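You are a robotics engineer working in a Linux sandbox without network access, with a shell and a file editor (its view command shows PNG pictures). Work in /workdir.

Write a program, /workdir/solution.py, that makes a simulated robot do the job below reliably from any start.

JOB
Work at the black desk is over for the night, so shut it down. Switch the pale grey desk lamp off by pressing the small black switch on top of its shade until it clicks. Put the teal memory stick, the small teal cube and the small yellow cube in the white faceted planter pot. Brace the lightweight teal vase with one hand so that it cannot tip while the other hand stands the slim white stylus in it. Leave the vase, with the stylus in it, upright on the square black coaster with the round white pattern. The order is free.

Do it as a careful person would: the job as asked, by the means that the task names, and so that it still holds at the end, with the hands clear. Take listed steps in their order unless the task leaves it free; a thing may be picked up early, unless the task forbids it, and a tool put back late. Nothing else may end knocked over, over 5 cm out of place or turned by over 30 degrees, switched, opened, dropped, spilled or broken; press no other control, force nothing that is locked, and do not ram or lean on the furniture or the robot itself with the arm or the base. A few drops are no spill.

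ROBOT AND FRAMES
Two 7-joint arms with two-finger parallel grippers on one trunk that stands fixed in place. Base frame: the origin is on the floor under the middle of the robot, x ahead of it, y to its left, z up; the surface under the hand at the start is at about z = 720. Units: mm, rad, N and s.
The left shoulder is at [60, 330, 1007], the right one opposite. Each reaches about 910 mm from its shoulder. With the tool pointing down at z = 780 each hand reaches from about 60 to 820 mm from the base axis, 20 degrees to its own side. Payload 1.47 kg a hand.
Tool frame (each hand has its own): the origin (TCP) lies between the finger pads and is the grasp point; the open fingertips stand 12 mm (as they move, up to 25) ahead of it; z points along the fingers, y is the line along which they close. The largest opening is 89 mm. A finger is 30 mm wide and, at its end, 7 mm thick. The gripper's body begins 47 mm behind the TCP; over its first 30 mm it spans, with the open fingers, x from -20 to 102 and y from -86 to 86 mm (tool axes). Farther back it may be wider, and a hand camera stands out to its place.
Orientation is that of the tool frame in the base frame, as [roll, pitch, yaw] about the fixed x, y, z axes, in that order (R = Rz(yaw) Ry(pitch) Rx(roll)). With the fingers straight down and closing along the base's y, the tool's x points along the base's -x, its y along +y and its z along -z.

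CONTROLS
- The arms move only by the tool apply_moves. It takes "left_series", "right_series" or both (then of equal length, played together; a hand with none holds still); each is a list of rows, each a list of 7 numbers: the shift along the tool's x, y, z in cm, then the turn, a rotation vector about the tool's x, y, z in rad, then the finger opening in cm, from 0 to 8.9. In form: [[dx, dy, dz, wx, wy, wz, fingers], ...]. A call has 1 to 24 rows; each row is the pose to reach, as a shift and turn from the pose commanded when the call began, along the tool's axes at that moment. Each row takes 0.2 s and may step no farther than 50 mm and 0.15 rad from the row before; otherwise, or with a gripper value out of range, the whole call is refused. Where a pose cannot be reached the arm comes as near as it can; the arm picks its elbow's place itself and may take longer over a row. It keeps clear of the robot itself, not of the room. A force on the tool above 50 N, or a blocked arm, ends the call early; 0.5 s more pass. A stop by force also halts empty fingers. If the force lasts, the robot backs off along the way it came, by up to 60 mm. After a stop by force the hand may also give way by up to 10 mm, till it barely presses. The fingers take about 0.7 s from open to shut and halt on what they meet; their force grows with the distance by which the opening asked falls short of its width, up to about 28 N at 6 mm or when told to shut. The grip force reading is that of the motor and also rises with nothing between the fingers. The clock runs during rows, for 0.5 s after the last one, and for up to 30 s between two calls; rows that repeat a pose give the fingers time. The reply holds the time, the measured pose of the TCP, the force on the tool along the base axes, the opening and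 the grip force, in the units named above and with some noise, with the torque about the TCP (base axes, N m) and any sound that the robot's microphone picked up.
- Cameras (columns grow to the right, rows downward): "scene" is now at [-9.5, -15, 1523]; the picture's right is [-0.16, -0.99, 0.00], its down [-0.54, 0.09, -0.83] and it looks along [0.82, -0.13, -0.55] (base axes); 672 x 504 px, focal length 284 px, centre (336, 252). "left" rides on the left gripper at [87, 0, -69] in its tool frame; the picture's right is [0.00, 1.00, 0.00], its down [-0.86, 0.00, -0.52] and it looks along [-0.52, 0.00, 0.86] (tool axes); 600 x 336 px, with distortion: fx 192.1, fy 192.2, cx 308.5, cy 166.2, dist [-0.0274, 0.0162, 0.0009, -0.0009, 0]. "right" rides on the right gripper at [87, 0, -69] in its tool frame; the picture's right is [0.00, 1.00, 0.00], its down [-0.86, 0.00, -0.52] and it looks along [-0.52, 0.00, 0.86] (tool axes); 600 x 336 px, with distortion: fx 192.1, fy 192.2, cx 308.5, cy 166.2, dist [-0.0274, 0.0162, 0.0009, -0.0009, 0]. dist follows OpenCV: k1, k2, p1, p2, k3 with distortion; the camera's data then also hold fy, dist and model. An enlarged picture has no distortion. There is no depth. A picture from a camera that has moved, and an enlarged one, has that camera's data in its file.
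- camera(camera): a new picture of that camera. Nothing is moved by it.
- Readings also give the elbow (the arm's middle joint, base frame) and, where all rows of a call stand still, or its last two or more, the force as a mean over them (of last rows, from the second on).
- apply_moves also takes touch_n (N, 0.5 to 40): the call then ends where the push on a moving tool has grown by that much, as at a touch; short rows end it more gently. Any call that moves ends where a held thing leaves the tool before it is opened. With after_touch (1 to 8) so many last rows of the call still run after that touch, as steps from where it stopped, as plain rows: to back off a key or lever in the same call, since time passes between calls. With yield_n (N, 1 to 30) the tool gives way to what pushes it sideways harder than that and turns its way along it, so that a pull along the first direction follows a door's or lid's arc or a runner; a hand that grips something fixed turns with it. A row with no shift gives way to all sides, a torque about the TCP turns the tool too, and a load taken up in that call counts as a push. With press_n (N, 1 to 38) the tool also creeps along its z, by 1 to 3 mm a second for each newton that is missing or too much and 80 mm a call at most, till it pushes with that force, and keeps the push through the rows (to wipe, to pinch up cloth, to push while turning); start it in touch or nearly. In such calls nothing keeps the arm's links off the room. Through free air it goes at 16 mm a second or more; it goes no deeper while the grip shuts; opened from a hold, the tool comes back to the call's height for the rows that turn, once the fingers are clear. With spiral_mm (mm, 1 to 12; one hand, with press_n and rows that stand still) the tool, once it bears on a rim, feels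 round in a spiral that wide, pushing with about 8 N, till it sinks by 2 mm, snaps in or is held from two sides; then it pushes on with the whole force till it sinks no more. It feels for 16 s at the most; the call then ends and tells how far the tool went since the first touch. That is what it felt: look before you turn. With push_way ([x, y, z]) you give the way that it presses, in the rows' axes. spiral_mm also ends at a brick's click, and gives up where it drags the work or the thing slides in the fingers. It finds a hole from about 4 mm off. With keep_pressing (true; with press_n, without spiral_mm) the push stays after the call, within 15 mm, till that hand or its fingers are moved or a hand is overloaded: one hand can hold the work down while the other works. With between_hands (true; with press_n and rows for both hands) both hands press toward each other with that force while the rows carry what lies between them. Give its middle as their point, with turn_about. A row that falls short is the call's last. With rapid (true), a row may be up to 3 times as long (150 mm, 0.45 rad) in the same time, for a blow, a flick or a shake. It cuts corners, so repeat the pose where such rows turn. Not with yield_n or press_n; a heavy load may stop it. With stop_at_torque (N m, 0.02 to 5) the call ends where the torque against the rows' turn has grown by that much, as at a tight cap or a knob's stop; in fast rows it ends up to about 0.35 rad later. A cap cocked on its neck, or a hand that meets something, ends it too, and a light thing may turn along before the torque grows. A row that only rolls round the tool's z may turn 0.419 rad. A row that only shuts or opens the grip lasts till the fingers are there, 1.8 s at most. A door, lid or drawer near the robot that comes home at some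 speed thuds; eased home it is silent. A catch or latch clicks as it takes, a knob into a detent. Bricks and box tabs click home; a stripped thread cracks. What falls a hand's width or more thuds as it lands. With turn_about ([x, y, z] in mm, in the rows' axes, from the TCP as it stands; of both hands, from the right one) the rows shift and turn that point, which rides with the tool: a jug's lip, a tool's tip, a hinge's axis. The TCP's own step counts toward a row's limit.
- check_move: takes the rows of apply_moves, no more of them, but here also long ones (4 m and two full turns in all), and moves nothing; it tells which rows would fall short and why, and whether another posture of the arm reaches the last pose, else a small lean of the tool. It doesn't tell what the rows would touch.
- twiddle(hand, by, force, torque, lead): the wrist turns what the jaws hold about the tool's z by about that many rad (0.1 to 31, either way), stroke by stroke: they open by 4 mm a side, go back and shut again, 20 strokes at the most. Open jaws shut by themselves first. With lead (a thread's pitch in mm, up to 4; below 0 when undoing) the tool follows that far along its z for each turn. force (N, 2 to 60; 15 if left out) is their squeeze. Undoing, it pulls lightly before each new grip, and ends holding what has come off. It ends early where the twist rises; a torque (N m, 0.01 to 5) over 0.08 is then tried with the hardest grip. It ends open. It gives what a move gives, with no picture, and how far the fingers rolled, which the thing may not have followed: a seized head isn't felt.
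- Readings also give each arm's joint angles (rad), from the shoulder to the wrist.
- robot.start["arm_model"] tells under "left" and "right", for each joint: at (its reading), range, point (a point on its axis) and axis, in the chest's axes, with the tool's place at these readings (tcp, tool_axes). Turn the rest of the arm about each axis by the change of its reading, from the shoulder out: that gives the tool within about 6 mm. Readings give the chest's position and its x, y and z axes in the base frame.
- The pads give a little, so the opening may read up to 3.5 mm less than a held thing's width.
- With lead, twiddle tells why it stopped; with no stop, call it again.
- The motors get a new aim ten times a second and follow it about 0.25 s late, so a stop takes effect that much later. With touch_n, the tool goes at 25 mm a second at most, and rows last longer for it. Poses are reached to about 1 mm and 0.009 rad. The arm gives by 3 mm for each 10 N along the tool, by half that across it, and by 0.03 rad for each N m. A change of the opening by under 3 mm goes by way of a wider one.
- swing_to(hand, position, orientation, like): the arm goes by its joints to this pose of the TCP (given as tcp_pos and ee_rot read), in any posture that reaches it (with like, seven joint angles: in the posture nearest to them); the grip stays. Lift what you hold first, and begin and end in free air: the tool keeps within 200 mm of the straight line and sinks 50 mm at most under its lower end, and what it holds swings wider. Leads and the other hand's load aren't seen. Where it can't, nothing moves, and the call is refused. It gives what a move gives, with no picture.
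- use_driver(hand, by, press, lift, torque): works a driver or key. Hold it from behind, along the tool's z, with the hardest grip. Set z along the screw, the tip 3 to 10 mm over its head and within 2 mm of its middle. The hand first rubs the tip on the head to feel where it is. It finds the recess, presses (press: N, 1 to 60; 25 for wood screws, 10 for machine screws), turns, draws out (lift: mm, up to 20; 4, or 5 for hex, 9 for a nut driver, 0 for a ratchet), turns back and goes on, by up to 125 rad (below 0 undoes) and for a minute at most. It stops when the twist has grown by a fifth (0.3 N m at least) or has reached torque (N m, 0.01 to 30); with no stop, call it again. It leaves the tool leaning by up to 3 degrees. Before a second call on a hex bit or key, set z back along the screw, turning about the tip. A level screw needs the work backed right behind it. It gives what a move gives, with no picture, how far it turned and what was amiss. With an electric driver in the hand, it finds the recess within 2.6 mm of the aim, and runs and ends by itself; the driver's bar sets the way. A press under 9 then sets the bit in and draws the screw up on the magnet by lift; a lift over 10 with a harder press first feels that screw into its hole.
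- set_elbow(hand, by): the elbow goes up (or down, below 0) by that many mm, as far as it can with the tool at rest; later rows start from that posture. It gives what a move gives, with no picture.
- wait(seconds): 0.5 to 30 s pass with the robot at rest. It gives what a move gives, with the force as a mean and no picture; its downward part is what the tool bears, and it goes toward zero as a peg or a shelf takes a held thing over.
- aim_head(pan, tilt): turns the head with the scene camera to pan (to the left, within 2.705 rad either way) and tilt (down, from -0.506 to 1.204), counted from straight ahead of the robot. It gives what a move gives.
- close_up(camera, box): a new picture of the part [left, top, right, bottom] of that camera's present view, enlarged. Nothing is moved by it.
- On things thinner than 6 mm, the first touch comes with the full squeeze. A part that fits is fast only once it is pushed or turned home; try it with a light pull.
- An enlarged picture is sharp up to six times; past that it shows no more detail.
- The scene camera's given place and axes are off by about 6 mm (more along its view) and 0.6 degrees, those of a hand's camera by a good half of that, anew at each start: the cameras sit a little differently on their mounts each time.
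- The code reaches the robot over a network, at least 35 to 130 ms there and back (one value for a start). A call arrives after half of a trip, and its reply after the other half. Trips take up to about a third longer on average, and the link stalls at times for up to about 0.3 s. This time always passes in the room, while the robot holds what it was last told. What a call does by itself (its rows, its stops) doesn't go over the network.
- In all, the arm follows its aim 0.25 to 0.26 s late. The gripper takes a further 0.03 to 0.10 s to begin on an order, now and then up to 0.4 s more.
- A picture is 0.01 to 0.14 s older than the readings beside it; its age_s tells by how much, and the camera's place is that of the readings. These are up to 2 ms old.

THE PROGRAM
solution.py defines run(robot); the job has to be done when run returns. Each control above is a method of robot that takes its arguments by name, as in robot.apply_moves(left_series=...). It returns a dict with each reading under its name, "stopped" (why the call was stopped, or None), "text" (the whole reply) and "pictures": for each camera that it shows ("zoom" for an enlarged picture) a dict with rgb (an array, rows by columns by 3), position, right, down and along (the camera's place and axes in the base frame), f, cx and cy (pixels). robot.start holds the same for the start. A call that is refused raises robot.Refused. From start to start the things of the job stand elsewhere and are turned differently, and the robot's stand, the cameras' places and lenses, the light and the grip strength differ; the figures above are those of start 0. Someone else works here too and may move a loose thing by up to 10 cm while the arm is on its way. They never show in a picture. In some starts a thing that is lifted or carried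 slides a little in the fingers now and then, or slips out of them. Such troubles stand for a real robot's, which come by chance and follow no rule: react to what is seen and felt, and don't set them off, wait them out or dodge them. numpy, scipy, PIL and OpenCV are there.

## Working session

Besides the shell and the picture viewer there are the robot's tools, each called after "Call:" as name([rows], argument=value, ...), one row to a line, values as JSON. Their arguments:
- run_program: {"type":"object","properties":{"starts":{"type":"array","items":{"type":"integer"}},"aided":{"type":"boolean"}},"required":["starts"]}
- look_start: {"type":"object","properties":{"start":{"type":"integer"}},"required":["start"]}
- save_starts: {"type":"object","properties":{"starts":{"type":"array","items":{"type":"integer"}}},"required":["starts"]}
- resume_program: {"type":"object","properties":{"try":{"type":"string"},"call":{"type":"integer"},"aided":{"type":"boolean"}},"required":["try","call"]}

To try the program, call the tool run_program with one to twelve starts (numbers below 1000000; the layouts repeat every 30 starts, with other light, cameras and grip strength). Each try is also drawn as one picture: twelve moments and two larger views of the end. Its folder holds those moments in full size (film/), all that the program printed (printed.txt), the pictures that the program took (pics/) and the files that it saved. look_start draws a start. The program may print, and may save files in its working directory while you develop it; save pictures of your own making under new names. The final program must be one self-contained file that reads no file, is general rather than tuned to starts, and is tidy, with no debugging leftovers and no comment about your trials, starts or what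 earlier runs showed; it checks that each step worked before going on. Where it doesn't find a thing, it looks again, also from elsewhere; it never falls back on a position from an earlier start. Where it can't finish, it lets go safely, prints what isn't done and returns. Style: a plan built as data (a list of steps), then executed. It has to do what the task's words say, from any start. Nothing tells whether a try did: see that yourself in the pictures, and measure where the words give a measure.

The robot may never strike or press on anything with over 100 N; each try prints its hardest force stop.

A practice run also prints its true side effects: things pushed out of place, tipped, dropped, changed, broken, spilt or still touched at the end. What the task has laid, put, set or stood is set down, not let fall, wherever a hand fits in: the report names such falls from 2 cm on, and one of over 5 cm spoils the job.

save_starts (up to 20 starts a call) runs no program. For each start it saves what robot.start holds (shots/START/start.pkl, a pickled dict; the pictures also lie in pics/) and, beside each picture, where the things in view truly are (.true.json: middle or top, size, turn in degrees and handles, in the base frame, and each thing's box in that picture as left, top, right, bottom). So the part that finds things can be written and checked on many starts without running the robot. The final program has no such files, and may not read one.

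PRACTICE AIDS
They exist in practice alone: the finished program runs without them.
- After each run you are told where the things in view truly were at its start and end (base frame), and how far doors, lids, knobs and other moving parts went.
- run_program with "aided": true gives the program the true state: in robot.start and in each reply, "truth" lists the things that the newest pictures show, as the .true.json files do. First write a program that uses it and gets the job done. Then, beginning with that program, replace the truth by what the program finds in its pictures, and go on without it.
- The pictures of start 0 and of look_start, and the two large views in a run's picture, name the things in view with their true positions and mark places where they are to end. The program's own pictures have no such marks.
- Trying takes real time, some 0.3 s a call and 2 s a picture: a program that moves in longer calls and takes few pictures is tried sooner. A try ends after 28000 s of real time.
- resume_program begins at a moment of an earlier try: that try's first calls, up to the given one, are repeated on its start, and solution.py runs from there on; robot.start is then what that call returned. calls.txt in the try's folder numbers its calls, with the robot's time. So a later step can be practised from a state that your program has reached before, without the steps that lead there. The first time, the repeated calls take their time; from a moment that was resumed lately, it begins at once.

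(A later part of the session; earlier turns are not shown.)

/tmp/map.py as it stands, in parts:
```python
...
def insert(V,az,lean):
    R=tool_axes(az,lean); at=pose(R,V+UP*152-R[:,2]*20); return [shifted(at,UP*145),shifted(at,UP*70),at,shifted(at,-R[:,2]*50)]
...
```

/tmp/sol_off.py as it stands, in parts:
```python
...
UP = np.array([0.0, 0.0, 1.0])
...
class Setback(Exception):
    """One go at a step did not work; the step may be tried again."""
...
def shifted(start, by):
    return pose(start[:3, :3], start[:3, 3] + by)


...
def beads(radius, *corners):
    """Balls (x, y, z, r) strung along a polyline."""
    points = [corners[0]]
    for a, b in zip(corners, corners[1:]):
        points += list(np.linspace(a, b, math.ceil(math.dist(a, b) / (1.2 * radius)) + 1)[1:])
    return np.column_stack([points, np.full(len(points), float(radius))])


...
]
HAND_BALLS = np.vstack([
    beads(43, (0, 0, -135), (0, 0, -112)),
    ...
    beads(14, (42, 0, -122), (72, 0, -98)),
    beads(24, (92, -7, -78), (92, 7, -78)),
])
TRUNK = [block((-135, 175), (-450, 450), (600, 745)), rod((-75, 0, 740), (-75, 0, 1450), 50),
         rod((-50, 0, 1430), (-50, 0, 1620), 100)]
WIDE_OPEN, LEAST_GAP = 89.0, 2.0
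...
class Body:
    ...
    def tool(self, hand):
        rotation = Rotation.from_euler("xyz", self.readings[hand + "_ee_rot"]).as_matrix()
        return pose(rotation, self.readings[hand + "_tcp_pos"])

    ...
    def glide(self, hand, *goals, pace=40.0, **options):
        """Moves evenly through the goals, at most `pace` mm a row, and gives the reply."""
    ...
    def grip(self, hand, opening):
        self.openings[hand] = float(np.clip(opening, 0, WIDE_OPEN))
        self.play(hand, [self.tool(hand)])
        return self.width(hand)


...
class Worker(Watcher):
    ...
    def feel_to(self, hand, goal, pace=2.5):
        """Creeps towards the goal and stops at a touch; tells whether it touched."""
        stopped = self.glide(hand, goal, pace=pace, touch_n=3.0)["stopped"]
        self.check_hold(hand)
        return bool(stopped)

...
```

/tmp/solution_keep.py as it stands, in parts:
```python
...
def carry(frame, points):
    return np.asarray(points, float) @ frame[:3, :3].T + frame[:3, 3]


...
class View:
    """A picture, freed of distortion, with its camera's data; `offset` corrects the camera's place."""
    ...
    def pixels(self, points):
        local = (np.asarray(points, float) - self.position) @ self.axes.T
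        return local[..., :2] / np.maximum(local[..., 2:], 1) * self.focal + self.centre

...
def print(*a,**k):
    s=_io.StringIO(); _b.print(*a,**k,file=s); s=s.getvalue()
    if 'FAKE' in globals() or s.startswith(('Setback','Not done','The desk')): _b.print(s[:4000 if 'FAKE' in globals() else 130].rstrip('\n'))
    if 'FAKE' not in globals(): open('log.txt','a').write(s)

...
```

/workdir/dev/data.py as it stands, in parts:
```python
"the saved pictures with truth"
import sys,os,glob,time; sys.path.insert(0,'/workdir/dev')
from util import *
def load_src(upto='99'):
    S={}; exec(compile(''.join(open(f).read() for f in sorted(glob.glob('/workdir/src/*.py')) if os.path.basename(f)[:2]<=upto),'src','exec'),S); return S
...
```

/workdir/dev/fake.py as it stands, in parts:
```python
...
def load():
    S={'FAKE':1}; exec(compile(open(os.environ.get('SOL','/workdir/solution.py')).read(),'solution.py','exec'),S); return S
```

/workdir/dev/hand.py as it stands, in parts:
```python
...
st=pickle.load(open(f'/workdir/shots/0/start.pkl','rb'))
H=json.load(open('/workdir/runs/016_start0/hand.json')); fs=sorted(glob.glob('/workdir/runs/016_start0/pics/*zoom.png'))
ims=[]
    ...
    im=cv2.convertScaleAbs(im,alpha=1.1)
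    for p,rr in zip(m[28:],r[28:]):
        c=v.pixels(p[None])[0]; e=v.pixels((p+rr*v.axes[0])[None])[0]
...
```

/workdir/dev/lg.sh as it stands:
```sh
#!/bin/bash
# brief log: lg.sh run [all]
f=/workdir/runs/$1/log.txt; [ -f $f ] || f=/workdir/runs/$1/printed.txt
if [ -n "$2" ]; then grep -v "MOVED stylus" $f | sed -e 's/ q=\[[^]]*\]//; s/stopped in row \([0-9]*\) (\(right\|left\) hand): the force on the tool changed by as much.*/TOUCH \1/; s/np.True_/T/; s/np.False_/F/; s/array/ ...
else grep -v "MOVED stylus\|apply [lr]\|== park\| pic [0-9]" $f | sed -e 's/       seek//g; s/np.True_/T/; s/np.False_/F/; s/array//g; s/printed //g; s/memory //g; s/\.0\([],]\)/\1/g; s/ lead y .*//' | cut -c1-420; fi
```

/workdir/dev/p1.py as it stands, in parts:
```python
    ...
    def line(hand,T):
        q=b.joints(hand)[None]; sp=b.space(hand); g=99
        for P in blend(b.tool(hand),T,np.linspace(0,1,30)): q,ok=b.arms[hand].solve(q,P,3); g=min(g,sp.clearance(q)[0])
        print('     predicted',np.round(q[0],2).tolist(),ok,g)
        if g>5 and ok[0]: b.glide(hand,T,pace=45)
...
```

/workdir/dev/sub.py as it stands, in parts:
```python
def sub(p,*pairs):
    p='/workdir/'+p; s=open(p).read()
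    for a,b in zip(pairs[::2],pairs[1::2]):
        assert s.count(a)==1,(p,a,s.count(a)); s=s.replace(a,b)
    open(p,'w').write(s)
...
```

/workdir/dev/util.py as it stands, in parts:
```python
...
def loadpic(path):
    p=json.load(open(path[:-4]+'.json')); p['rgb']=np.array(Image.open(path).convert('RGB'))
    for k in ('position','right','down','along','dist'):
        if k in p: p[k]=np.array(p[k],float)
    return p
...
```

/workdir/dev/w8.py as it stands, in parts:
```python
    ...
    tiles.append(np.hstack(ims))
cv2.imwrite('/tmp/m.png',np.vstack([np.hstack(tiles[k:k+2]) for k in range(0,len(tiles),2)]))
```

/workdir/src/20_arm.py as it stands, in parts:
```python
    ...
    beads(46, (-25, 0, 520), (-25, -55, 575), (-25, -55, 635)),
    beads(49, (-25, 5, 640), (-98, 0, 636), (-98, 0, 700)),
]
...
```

View /tmp/h0.png

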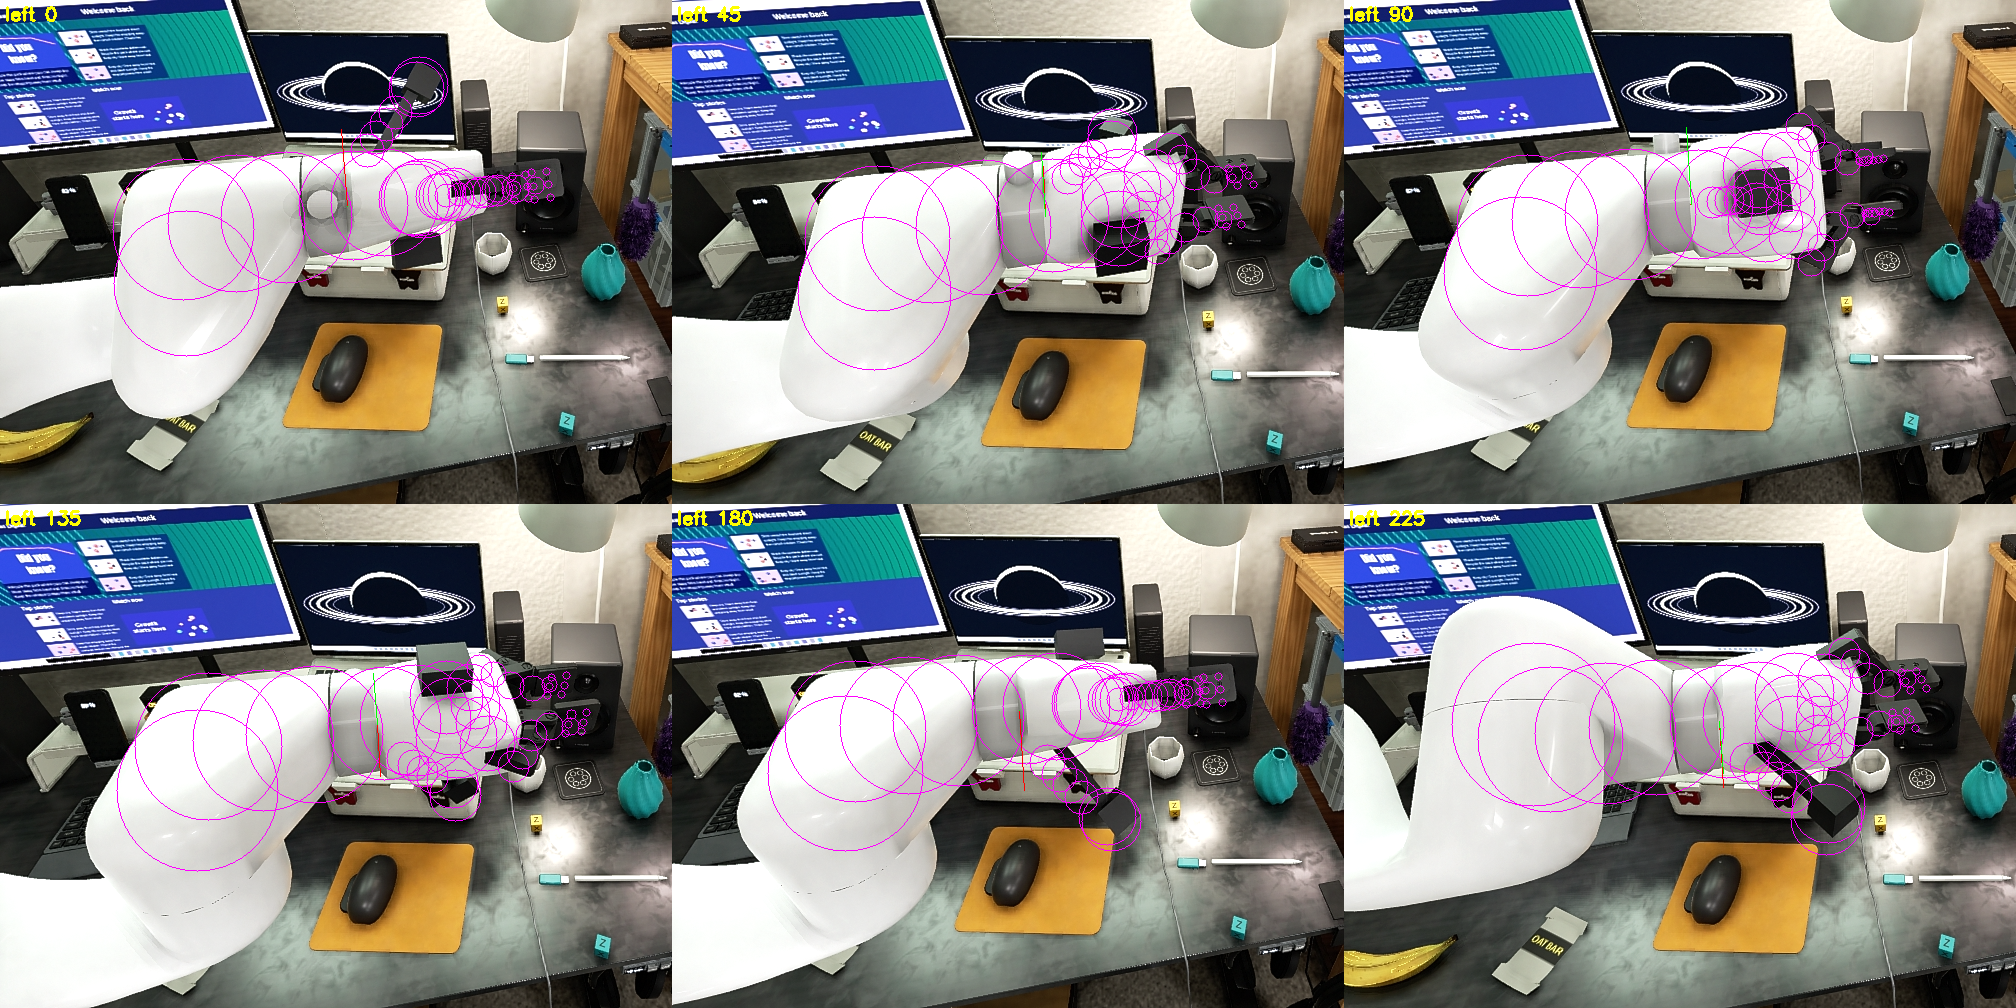

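```bash
cd /workdir && cat > /tmp/a.py <<'E'
import sys; sys.path.insert(0,'/workdir/dev')
from data import *
S=load_src('55'); globals().update(S)
H=json.load(open('/workdir/runs/016_start0/hand.json')); fs=sorted(glob.glob('/workdir/runs/016_start0/pics/*zoom.png'))
ims=[]
for k in (0,2,4,6,8,9):
    h,f=H[k],fs[k]
    v=View(loadpic(f)); T=np.array(h['T']); im=cv2.imread(f)
    # rectify onto the tool plane facing the camera
    ax=0 if h['roll']%180==0 else 1
    zz,uu=np.meshgrid(np.arange(-230,30,.4),np.arange(120,-120,-.4))
    P=np.zeros((*zz.shape,3)); P[...,2]=zz; P[...,ax]=uu
    px=v.pixels(carry(T,P.reshape(-1,3))).reshape(*zz.shape,2).astype(np.float32)
    o=cv2.remap(im,px[...,0],px[...,1],cv2.INTER_CUBIC); o=(255*(o/255.)**.8).astype(np.uint8)
    for z in range(-220,30,20):
        x=int((z+230)/.4); cv2.line(o,(x,0),(x,600),(255,0,255) if z%100 else (0,0,255),1); cv2.putText(o,str(z),(x+2,592),0,.35,(0,255,255))
    for u in range(-100,120,20):
        y=int((120-u)/.4); cv2.line(o,(0,y),(650,y),(255,0,255) if u else (0,0,255),1); cv2.putText(o,str(u),(2,y-2),0,.35,(0,255,255))
    cv2.putText(o,f"{h['hand']} {h['roll']} {'xy'[ax]}",(40,20),0,.6,(0,255,255),2); ims.append(o)
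    print(carry(np.linalg.inv(T),v.position).round())
cv2.imwrite('/tmp/m.png',np.vstack([np.hstack(ims[:3]),np.hstack(ims[3:])]))
E
python3 /tmp/a.py
```

```text
[   1.  363. -141.]
[-363.   -0. -141.]
[  -1. -364. -140.]
[ 362.    2. -142.]
[   1.  360. -141.]
[-361.   -1. -139.]
```

View /tmp/m.png

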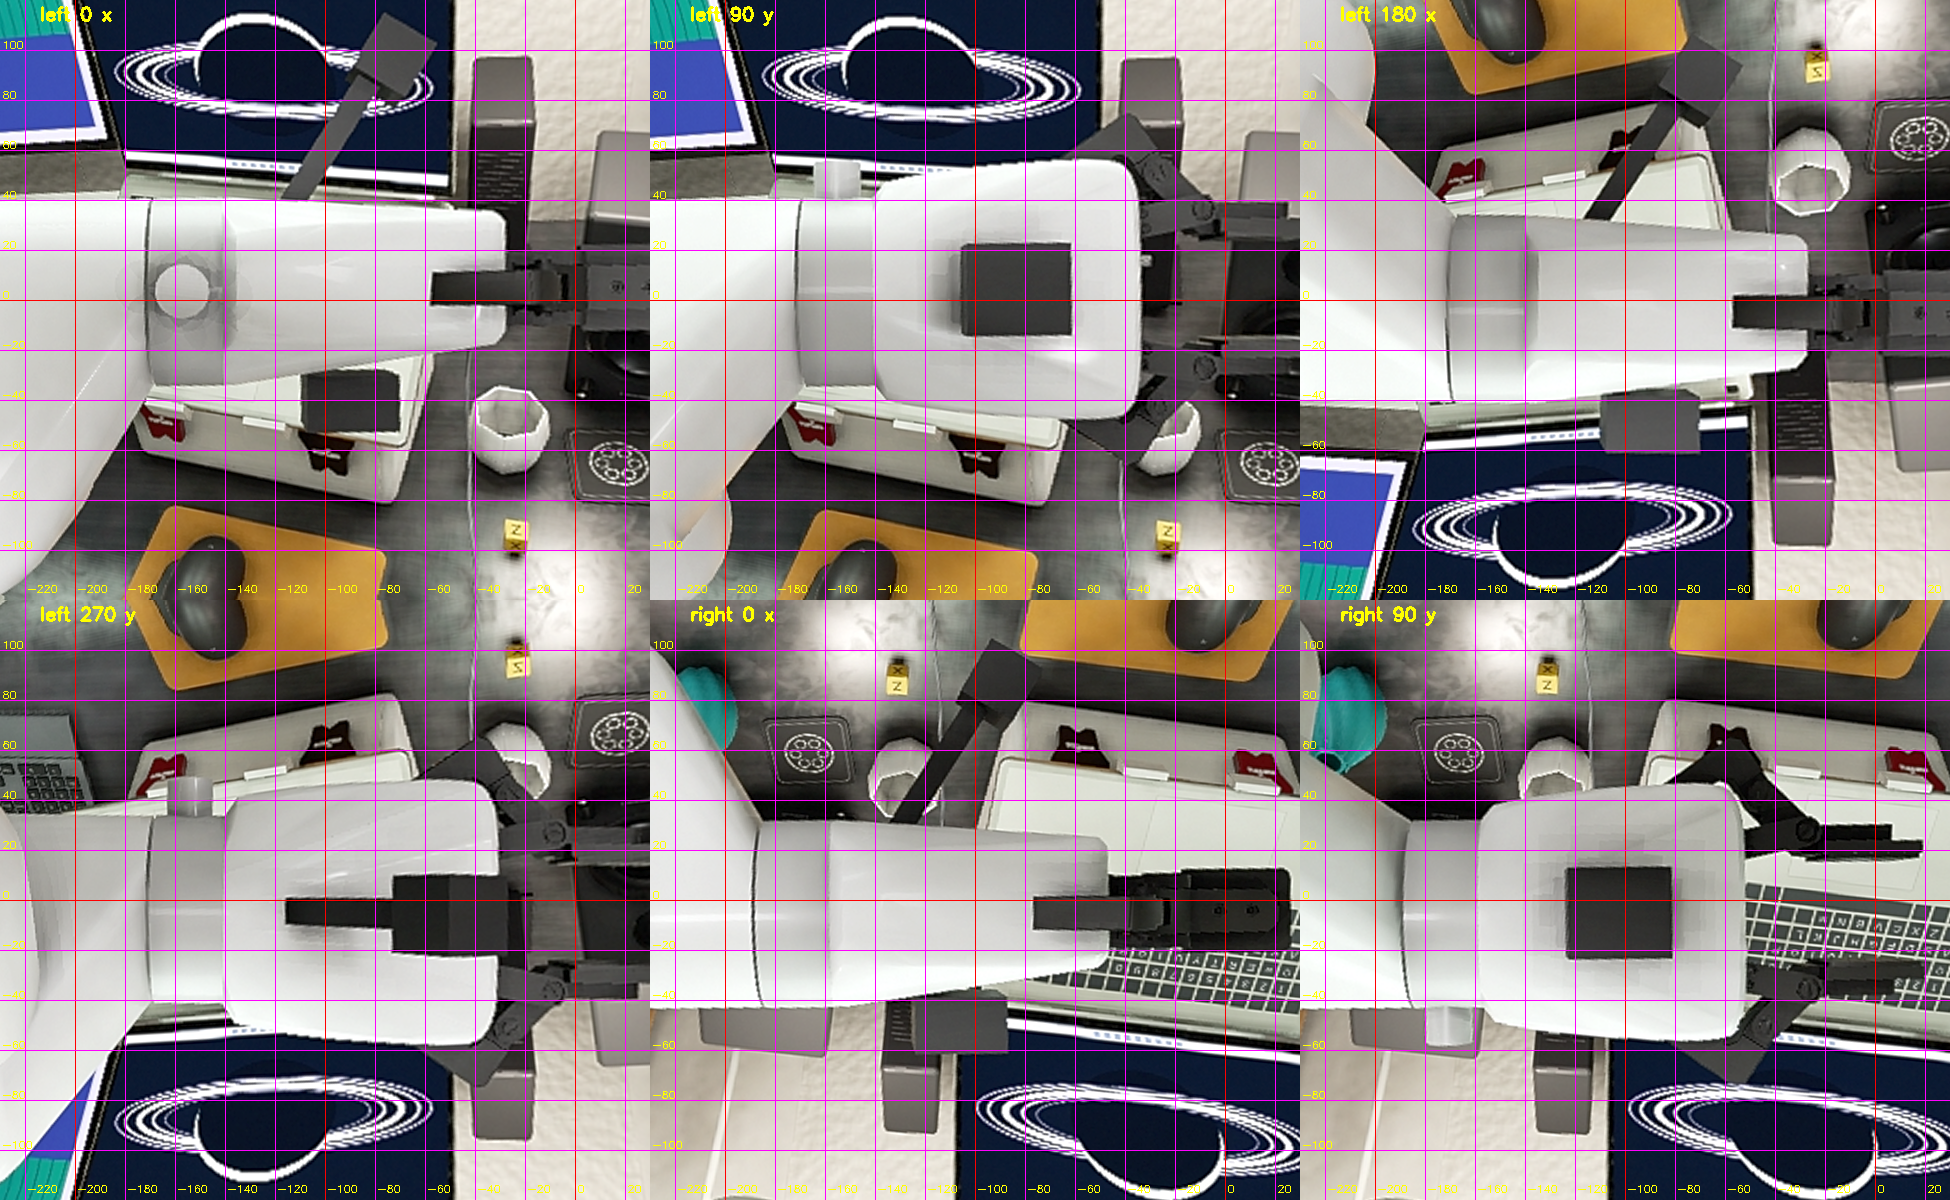

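```bash
cd /workdir && cat dev/sub.py && sed -n 255,290p src/60_skills.py && dev/lg.sh 014_start101 all | grep -n -A14 "== pick stylus" | head -60
```

```text
def sub(p,*pairs):
    p='/workdir/'+p; s=open(p).read()
    for a,b in zip(pairs[::2],pairs[1::2]):
        assert s.count(a)==1,(p,a,s.count(a)); s=s.replace(a,b)
    open(p,'w').write(s)
def between(p,a,b,new):
    p='/workdir/'+p; s=open(p).read(); assert s.count(a)==1,(a,s.count(a)); i=s.index(a); j=s.index(b,i+1) if b else len(s)
    open(p,'w').write(s[:i]+new+s[j:])
        return self.space("right", pinch.width + 14, without=[*flat, *without])

    def pick(self, name, pinch, shun_lead):
        """Pinches a small thing with the right hand and lifts it."""
        self.openings["right"] = min(pinch.width + 18, TRAVEL_OPENING)
        _, above, tool, drawn, lifted = self.approach(
            "right", name, lambda thing: self.pinch_ways(thing, pinch, shun_lead), lambda: self.pinch_space(pinch),
            still_good=lambda way: not shun_lead or self.lead_gap(way[2], pinch.width, pinch.width + 6) > -0.5)
        self.openings["right"], _ = self.finger_room(name, pinch.width, tool)
        self.move("right", above, backed(tool, 16), pace=15)
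        if self.feel_to("right", tool if pinch.above else shifted(tool, -2 * UP)):
            if self.tool("right")[2, 3] > tool[2, 3] + 11 - pinch.above / 2:
                raise Setback(f"the fingers came down on something beside the {name}")
            self.glide("right", shifted(self.tool("right"), 1.2 * UP))
        self.take("right", name, min(pinch.width / 2, 5), pinch.width + min(0.3 * pinch.width, 8))
        solid = KINDS[name].solids[0].moved(self.held["right"].frame)
        reach = solid.rotation[:, 0] * (solid.half[0] - solid.half[1])
        self.loads["right"] = beads(solid.half[1] + 1, solid.middle - reach, solid.middle + reach)
        del self.things[name]
        self.move("right", shifted(tool, 6 * UP), drawn, lifted, pace=10)
        self.check_hold("right")

    def fetch(self, name):
        """Picks a small thing up properly, first bringing it into the open if there is no room for that."""
        for shun_lead, pinch in itertools.product((True, False), (PINCHES[name], *MAKESHIFT_PINCHES.get(name, ()))):
            try:
                self.pick(name, pinch, shun_lead)
            except NoRoom:
                continue
            if pinch is not PINCHES[name]:
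                self.put_aside()
                self.pick(name, PINCHES[name], True)
            return
        raise NoRoom(f"the right hand has no room to take the {name}")

    def free_spots(self, radius, without=()):
134:== pick stylus  
135-  [91] t=219.5 (1+17s) apply r24 [405.4, -191.9, 874.8] F=[0.2, -0.1, 0.2] w=26.9  
136-  [92] t=221.1 (0+6s) apply r5 [267.2, -317.5, 823.4] F=[-0.8, 0.2, 0.4] w=26.9  
137-  [93] camera right pic 23
138-       seek vase 0.32       seek planter 0.18       seek stylus 0.94    >> glance stylus [325.0, -260.0] 48 err [-0.9, -0.9] -1 lead y [3.0, 4.0, 4.0, 2.0, 5.0, 5.0, 2.0]
139-  [94] t=224.9 (2+7s) apply r5 [280.5, -312.9, 760.9] F=[-0.2, 0.4, -0.3] w=26.9  
140-  [95] t=226.6 (0+6s) apply r7 [280.3, -310.7, 751.8] F=[-0.3, -0.7, 0.7] w=26.9 TOUCH 6
141-  [96] t=227.3 (0+4s) apply r1 [280.0, -310.6, 753.0] F=[-0.3, 0.0, -0.3] w=26.9  
142-  [97] t=228.5 (0+6s) apply r1 [279.9, -310.6, 753.5] F=[-0.84, 0.17, 1.87] w=0.0  
143-Setback: the right fingers missed the stylus.
144-== recover
145-  [98] t=229.7 (0+8s) apply r1 [279.9, -310.6, 752.8] F=[-0.95, 0.01, 2.36] w=8.3  
146-  [99] t=231.5 (0+8s) apply r6 [270.1, -321.8, 837.6] F=[-0.6, -0.5, 0.1] w=8.3  
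147-== park left
148-== park right
--
153:== pick stylus  
154-  [102] t=249.6 (15+38s) apply r6 [268.4, -319.2, 823.8] F=[0.4, 0.2, -0.4] w=27.0  
155-  [103] camera right pic 25
156-       seek vase 0.42       seek planter 0.07       seek stylus 0.99    >> glance stylus [303.0, -246.0] 67 err [-0.2, -0.6] 0 lead y [3.0, 0.0, 3.0, 2.0, 5.0, 5.0, 2.0]
157-  [104] t=253.3 (2+8s) apply r5 [276.7, -308.2, 761.7] F=[0.7, 0.5, 0.4] w=27.0  
158-  [105] t=255.5 (0+7s) apply r7 [278.4, -307.6, 747.5] F=[-0.5, 0.1, 1.4] w=27.0 TOUCH 7
159-  [106] t=256.3 (0+4s) apply r1 [277.9, -306.3, 748.8] F=[-0.3, -0.4, -0.1] w=27.0  
160-  [107] t=257.4 (0+6s) apply r1 [277.9, -306.3, 748.7] F=[-0.08, -0.1, 0.03] w=8.4  
161-  [108] t=258.9 (0+6s) apply r4 [276.8, -307.6, 783.3] F=[0.7, 0.0, -0.1] w=8.4  
162-  [109] t=266.3 (2+29s) apply r24 [480.8, -148.0, 1009.1] F=[-0.1, -0.3, -0.8] w=8.4  
163-  [110] t=267.6 (0+8s) apply r4 [407.1, -131.1, 1015.3] F=[0.2, 0.4, 0.1] w=8.4  
164-       posture off by 0.14
165-== brace_vase 
166-  [111] t=268.9 (0+4s) apply l1 [327.2, 330.4, 1229.5] F=[0.08, -0.25, 0.2] w=40.2  
167-  [112] t=275.6 (2+22s) apply l24 [327.6, 62.8, 983.9] F=[-0.2, 0.6, -0.2] w=40.2  
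```

```bash
cd /workdir && python3 - <<'E'
import sys; sys.path.insert(0,'dev')
from sub import *
sub('src/20_arm.py','''    beads(24, (92, -7, -78), (92, 7, -78)),
])''','''    beads(24, (92, -7, -78), (92, 7, -78)),
    [(-42, y, z, 17) for y in (-8, 8) for z in (-107, -90)],
    [(0, y, -163, 12) for y in (-44, 44)],
])''',
'''HAND_BALLS = np.vstack([''','''# In the tool frame: the gripper's body, the camera with its stalk, the box opposite that, and the plug at the wrist.
HAND_BALLS = np.vstack([''')
sub('src/60_skills.py','''        if self.feel_to("right", tool if pinch.above else shifted(tool, -2 * UP)):
            if self.tool("right")[2, 3] > tool[2, 3] + 11 - pinch.above / 2:
                raise Setback(f"the fingers came down on something beside the {name}")
            self.glide("right", shifted(self.tool("right"), 1.2 * UP))
''','''        too_high = self.sink_fingers(tool, pinch)
        if 2.5 < too_high < 7:
            self.grip("right", pinch.width + 5)
            too_high = self.sink_fingers(tool, pinch)
        if too_high > 11 - pinch.above / 2:
            raise Setback(f"the fingers came down on something beside the {name}")
''','''    def pick(self, name, pinch, shun_lead):
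        """Pinches a small thing with the right hand and lifts it."""
''','''    def sink_fingers(self, tool, pinch):
        """Feels down to the pose of a pinch and eases off at a touch; gives how much too high the touch came."""
        if not self.feel_to("right", tool if pinch.above else shifted(tool, -2 * UP)):
            return 0.0
        touch = self.tool("right")
        self.glide("right", shifted(touch, 1.2 * UP))
        return touch[2, 3] - tool[2, 3]

    def pick(self, name, pinch, shun_lead):
        """Pinches a small thing with the right hand and lifts it. Fingers that land on something low go narrower."""
''')
E
python3 dev/hand.py; ./build.sh dev/p_log.py dev/p_truth.py && cp solution.py /tmp/sol_off.py; ./build.sh dev/p_log.py dev/p_cmp.py; cat off.sh
```

```text
11 (504, 672, 3)
2052 solution.py
2024 solution.py
#!/bin/bash
# offline plan check on two cores: off.sh starts...
cd /workdir; export OMP_NUM_THREADS=1 OPENBLAS_NUM_THREADS=1; A=(); B=(); k=0
for s in "$@"; do if (( k++ % 2 )); then A+=($s); else B+=($s); fi; done
python3 -W ignore dev/offline.py "${A[@]}" > /tmp/a.txt 2>&1 & python3 -W ignore dev/offline.py "${B[@]}" > /tmp/b.txt 2>&1; wait
cat /tmp/a.txt /tmp/b.txt | sort -n | cut -c1-330
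```

View /tmp/h1.png

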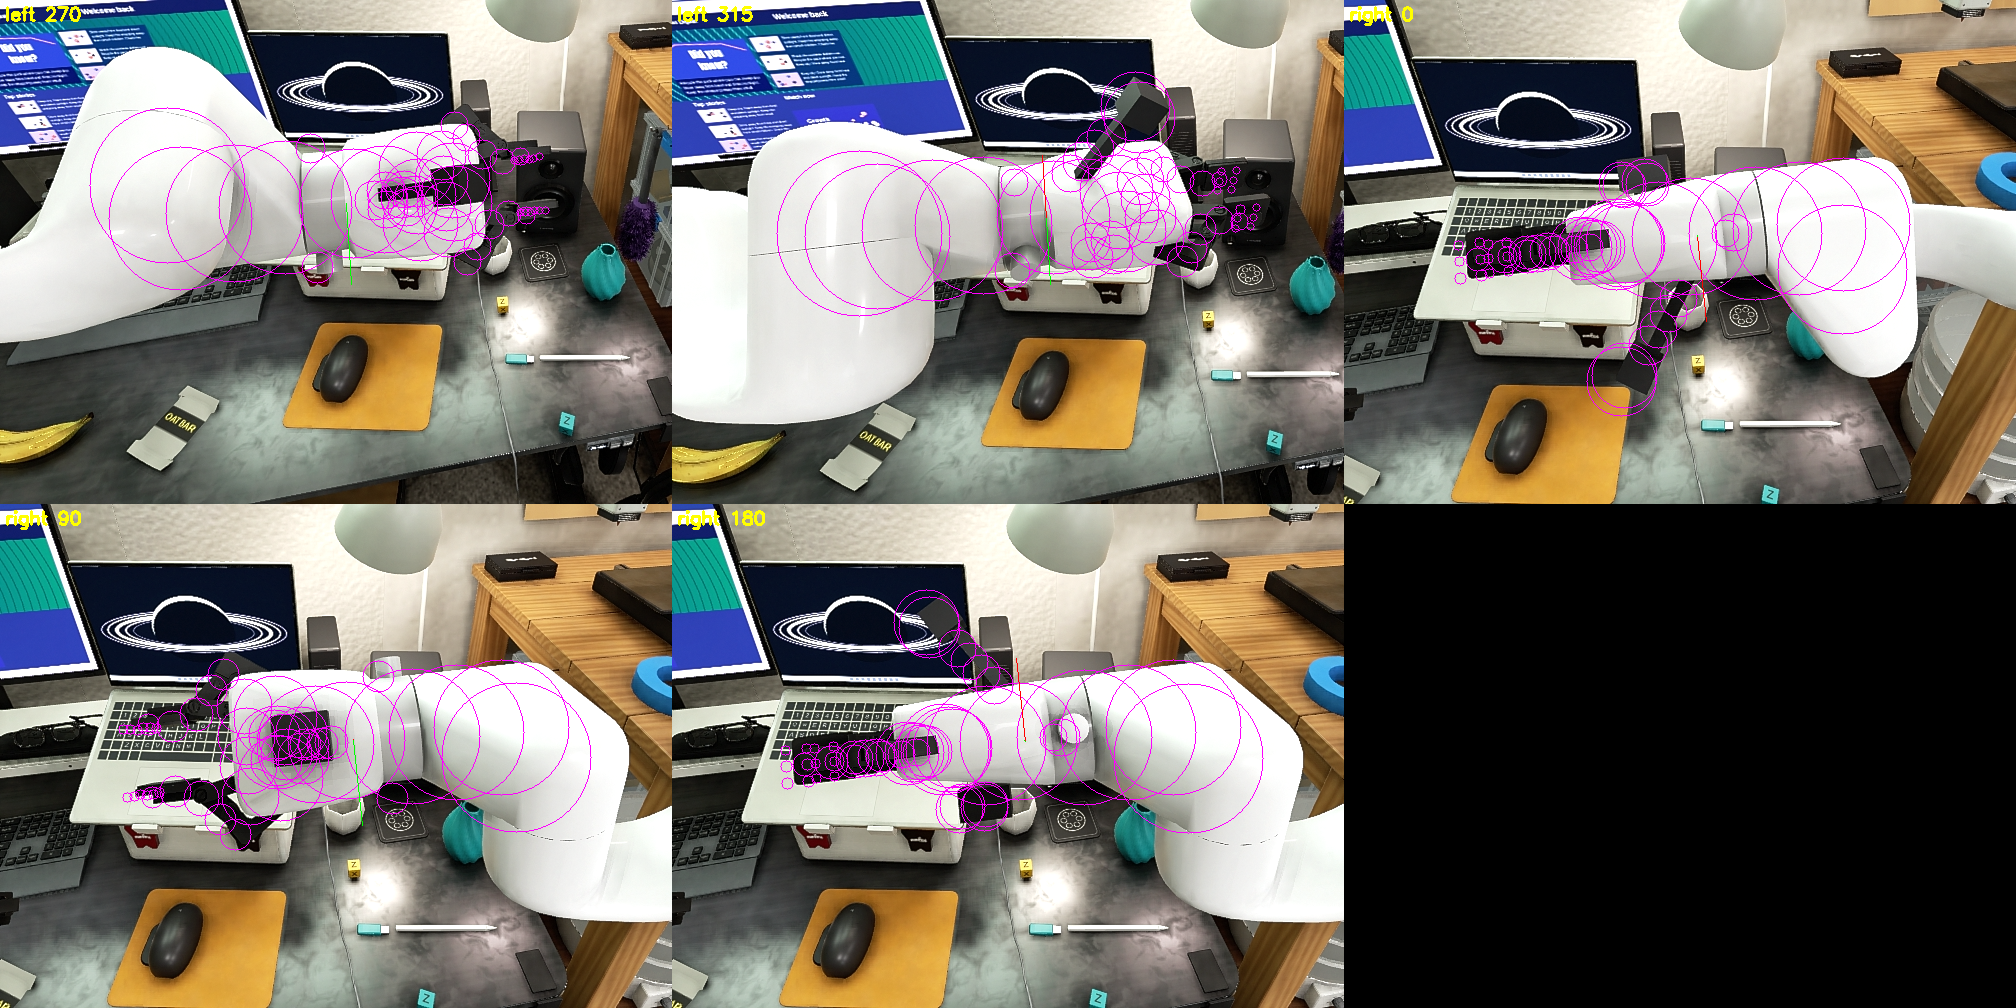

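```bash
cd /workdir && sed -i 's/zip(m\[28:\],r\[28:\])/zip(m[18:34],r[18:34])/' dev/hand.py && python3 dev/hand.py && (SOL=/tmp/sol_off.py ./off.sh $(seq 0 29) > /tmp/off_all.txt 2>&1; cat /tmp/off_all.txt)
```

```text
11 (504, 672, 3)
Still running in the background as job /tmp/bash_jobs.1000/77703e7b64b1 (pid 7482).
```

View /tmp/h0.png

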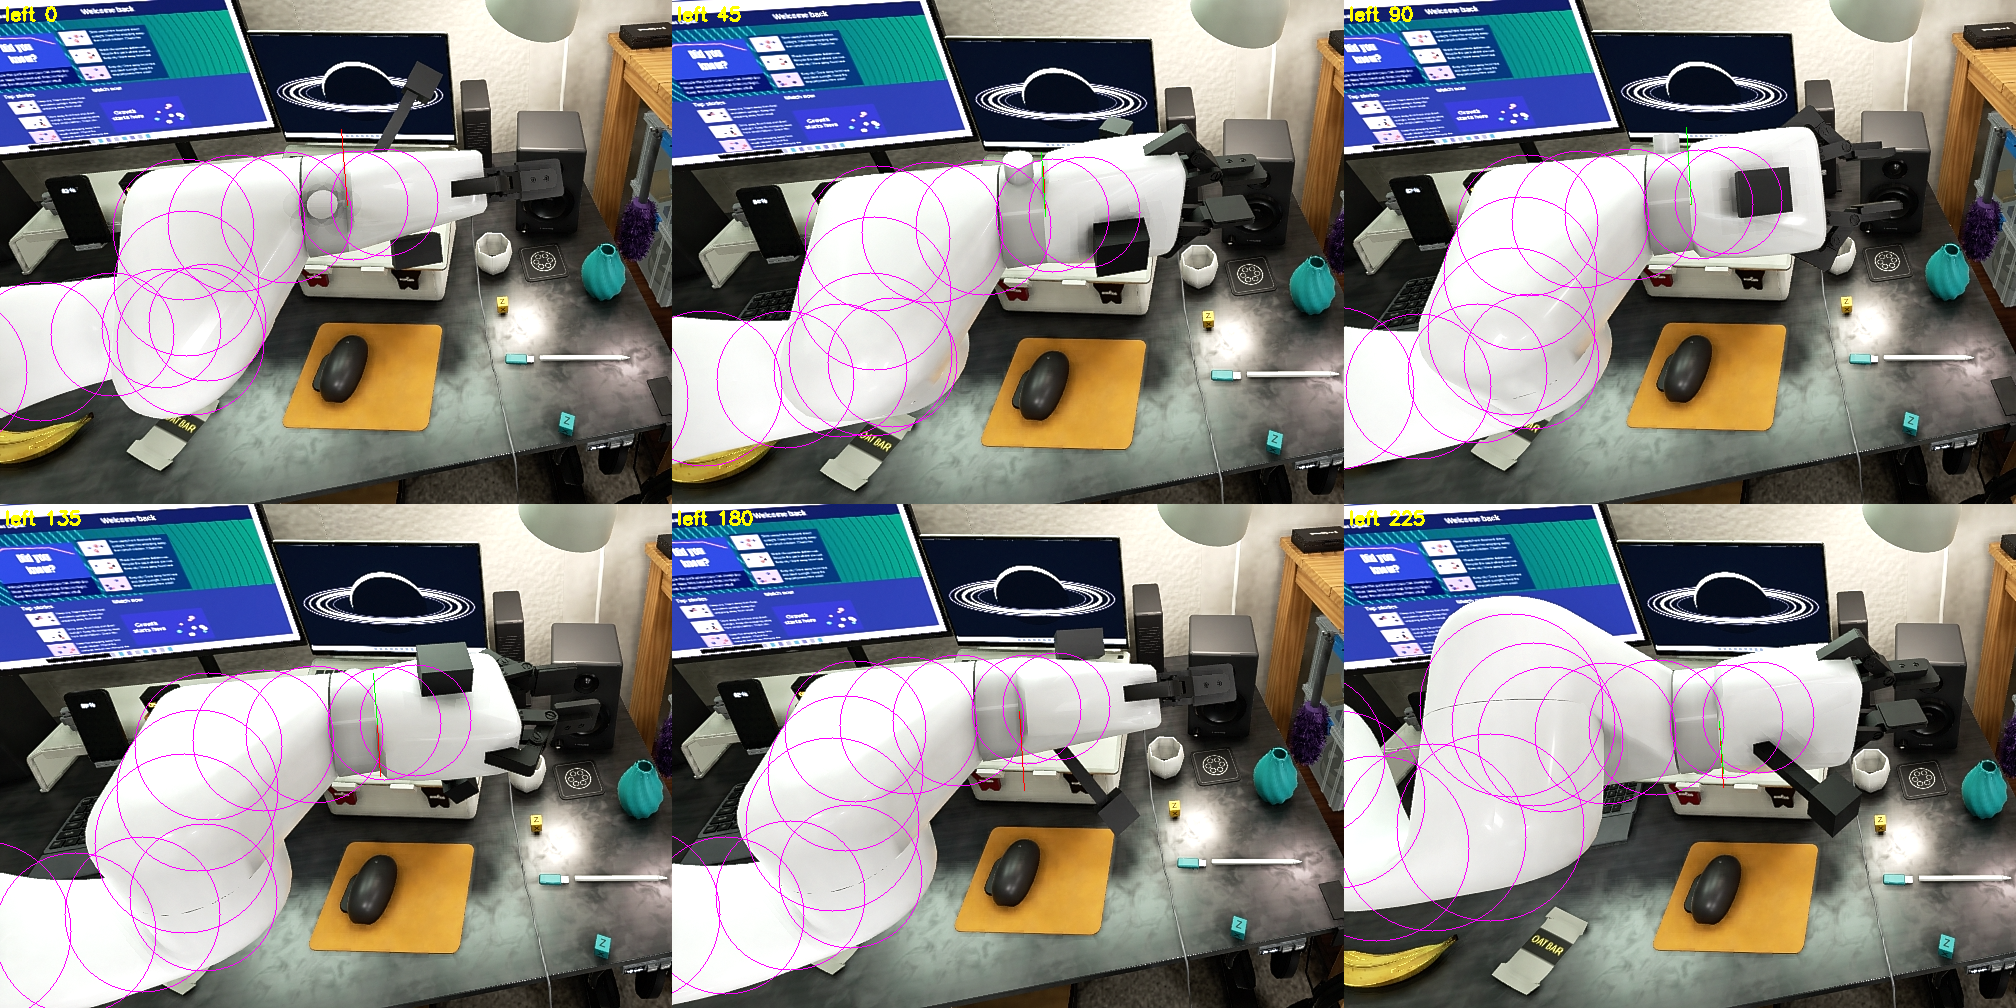

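```bash
cd /workdir && python3 - <<'E'
import sys; sys.path.insert(0,'dev')
from sub import *
sub('src/20_arm.py','''    beads(49, (-25, 5, 640), (-98, 0, 636), (-98, 0, 700)),''','''    beads(49, (-62, 3, 670), (-25, 13, 638), (-98, 0, 636), (-98, 0, 700)),''')
E
python3 dev/hand.py
```

```text
11 (504, 672, 3)
```

View /tmp/h0.png

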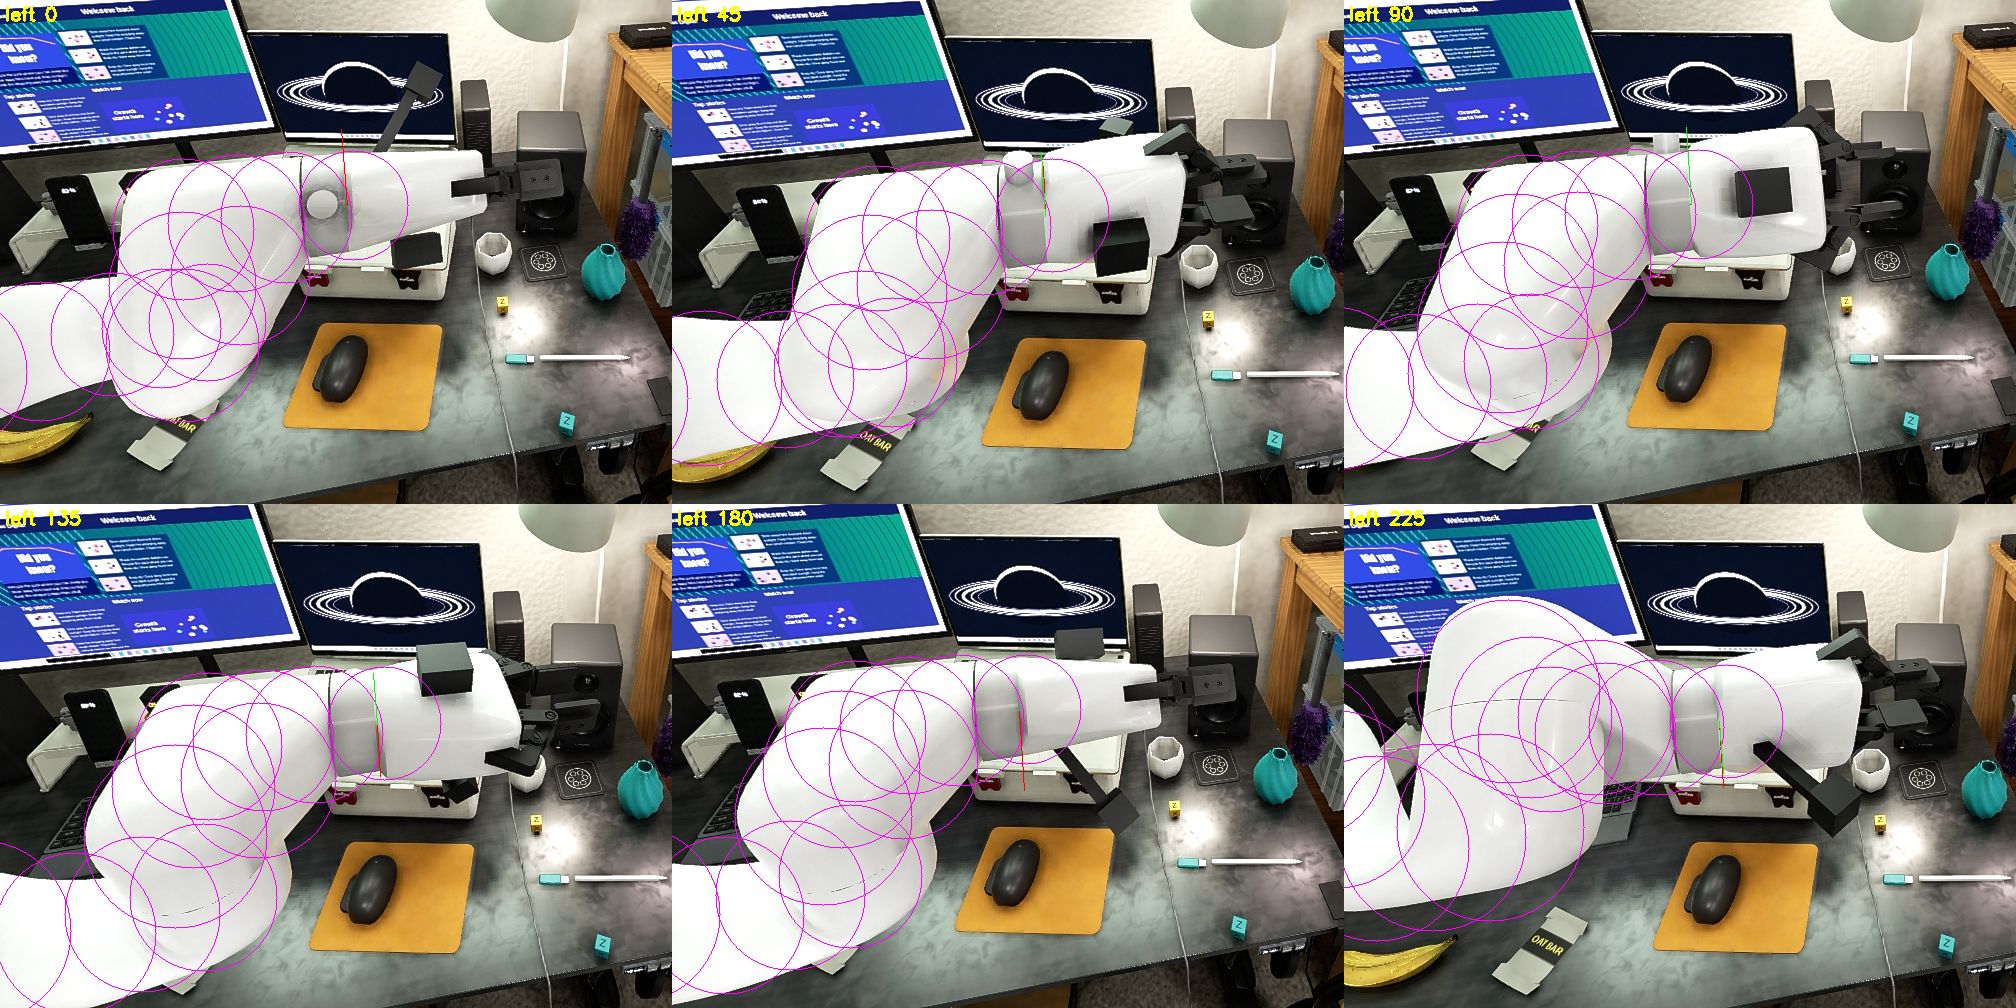

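```bash
cd /workdir && cat /tmp/off_all.txt | cut -c1-260
```

```text
0 ok sim 178 cpu 43 calls 116 swings 0 {'drag': 0.0, 'gap': 21.5, 'lead': 9.6, 'strain': 0.0} short 0 ['[ 475. -110.  720.]'] []
1 ok sim 201 cpu 48 calls 127 swings 1 {'drag': 0.0, 'gap': -4.3, 'lead': 6.0, 'strain': 0.2} short 0 ['', '[ 320. -235.  720.]'] []
2 ok sim 152 cpu 30 calls 100 swings 0 {'drag': 0.0, 'gap': 14.5, 'lead': 12.2, 'strain': 0.1} short 0 [] []
3 ok sim 153 cpu 33 calls 100 swings 1 {'drag': 0.0, 'gap': 15.4, 'lead': 4.7, 'strain': 0.4} short 0 [] []
4 ok sim 189 cpu 41 calls 119 swings 2 {'drag': 39.7, 'gap': 3.8, 'lead': -22.7, 'strain': 0.4} short 0 ['[335. -10. 720.]'] ['Setback: the right hand has no room to take the yellow cube.']
5 ok sim 188 cpu 37 calls 114 swings 0 {'drag': 0.0, 'gap': 19.0, 'lead': 8.5, 'strain': 0.1} short 0 ['[ 370. -110.  720.]'] []
6 ok sim 174 cpu 39 calls 115 swings 0 {'drag': 0.0, 'gap': 18.4, 'lead': 4.2, 'strain': 0.2} short 0 ['[440. -10. 720.]'] []
7 ok sim 181 cpu 38 calls 114 swings 0 {'drag': 0.0, 'gap': -7.1, 'lead': 3.7, 'strain': 0.2} short 0 [''] []
8 ok sim 160 cpu 38 calls 101 swings 0 {'drag': 0.0, 'gap': 15.4, 'lead': 31.1, 'strain': 0.1} short 0 [] []
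9 ok sim 186 cpu 35 calls 117 swings 0 {'drag': 0.0, 'gap': 19.6, 'lead': 16.8, 'strain': 0.3} short 0 ['[320. -60. 720.]'] []
10 ok sim 156 cpu 41 calls 106 swings 4 {'drag': 0.0, 'gap': 2.4, 'lead': 24.1, 'strain': 0.2} short 0 [] []
11 ok sim 182 cpu 44 calls 117 swings 0 {'drag': 0.0, 'gap': 10.9, 'lead': 6.2, 'strain': 0.1} short 0 ['[ 440. -110.  720.]'] []
12 ok sim 175 cpu 36 calls 114 swings 0 {'drag': 0.0, 'gap': 15.5, 'lead': 6.3, 'strain': 0.2} short 0 ['[335. -10. 720.]'] []
13 ok sim 181 cpu 42 calls 117 swings 0 {'drag': 25.9, 'gap': 5.7, 'lead': -10.3, 'strain': 0.2} short 0 ['[390. -10. 720.]'] []
14 ok sim 157 cpu 30 calls 100 swings 0 {'drag': 0.0, 'gap': 17.3, 'lead': 4.9, 'strain': 0.3} short 0 [] []
15 ok sim 174 cpu 39 calls 114 swings 0 {'drag': 0.0, 'gap': 16.9, 'lead': 11.9, 'strain': 0.2} short 0 ['[335. -60. 720.]'] []
16 ok sim 170 cpu 35 calls 113 swings 0 {'drag': 0.0, 'gap': 16.9, 'lead': 7.7, 'strain': 0.1} short 0 ['[370. -60. 720.]'] []
17 ok sim 257 cpu 83 calls 172 swings 1 {'drag': 12.7, 'gap': -5.0, 'lead': -10.5, 'strain': 0.6} short 0 ['', '', '', ''] ['Setback: the right arm has no room for it.', 'Setback: the right arm has no room for it.', 'Setback: the right arm has no room for it.'
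18 ok sim 196 cpu 45 calls 121 swings 4 {'drag': 14.4, 'gap': 16.0, 'lead': -4.4, 'strain': 0.3} short 0 ['[ 285. -235.  720.]'] []
19 ok sim 192 cpu 46 calls 119 swings 1 {'drag': 10.2, 'gap': 15.0, 'lead': -10.3, 'strain': 0.1} short 0 ['[ 405. -220.  720.]'] []
20 ok sim 212 cpu 55 calls 132 swings 2 {'drag': 23.9, 'gap': 12.1, 'lead': -13.2, 'strain': 0.3} short 0 ['', '[ 320. -235.  720.]'] []
21 ok sim 187 cpu 44 calls 116 swings 2 {'drag': 12.7, 'gap': 20.8, 'lead': -11.4, 'strain': 0.0} short 0 ['[ 405. -110.  720.]'] []
22 ok sim 187 cpu 53 calls 117 swings 0 {'drag': 14.8, 'gap': 3.6, 'lead': -6.0, 'strain': 0.4} short 0 ['[ 355. -370.  720.]'] []
23 ok sim 179 cpu 48 calls 114 swings 0 {'drag': 22.0, 'gap': 7.7, 'lead': -12.4, 'strain': 0.8} short 0 ['[320. -10. 720.]'] []
24 ok sim 182 cpu 43 calls 119 swings 3 {'drag': 0.0, 'gap': 14.1, 'lead': 11.6, 'strain': 0.6} short 0 ['[ 405. -270.  720.]'] []
25 ok sim 178 cpu 53 calls 115 swings 0 {'drag': 0.0, 'gap': 15.4, 'lead': 9.9, 'strain': 0.1} short 0 ['[ 285. -235.  720.]'] []
26 ok sim 176 cpu 56 calls 112 swings 0 {'drag': 0.5, 'gap': 9.3, 'lead': 1.6, 'strain': 0.1} short 0 ['[ 355. -110.  720.]'] []
27 ok sim 187 cpu 40 calls 115 swings 0 {'drag': 0.0, 'gap': 13.8, 'lead': 10.2, 'strain': 0.1} short 0 ['[285. -10. 720.]'] []
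28 ok sim 188 cpu 45 calls 117 swings 0 {'drag': 0.0, 'gap': 15.4, 'lead': 12.1, 'strain': 0.5} short 0 ['[390. -60. 720.]'] []
29 ok sim 190 cpu 36 calls 118 swings 0 {'drag': 12.4, 'gap': -18.2, 'lead': -10.8, 'strain': 0.8} short 0 ['[ 442. -442.  720.]'] []
```

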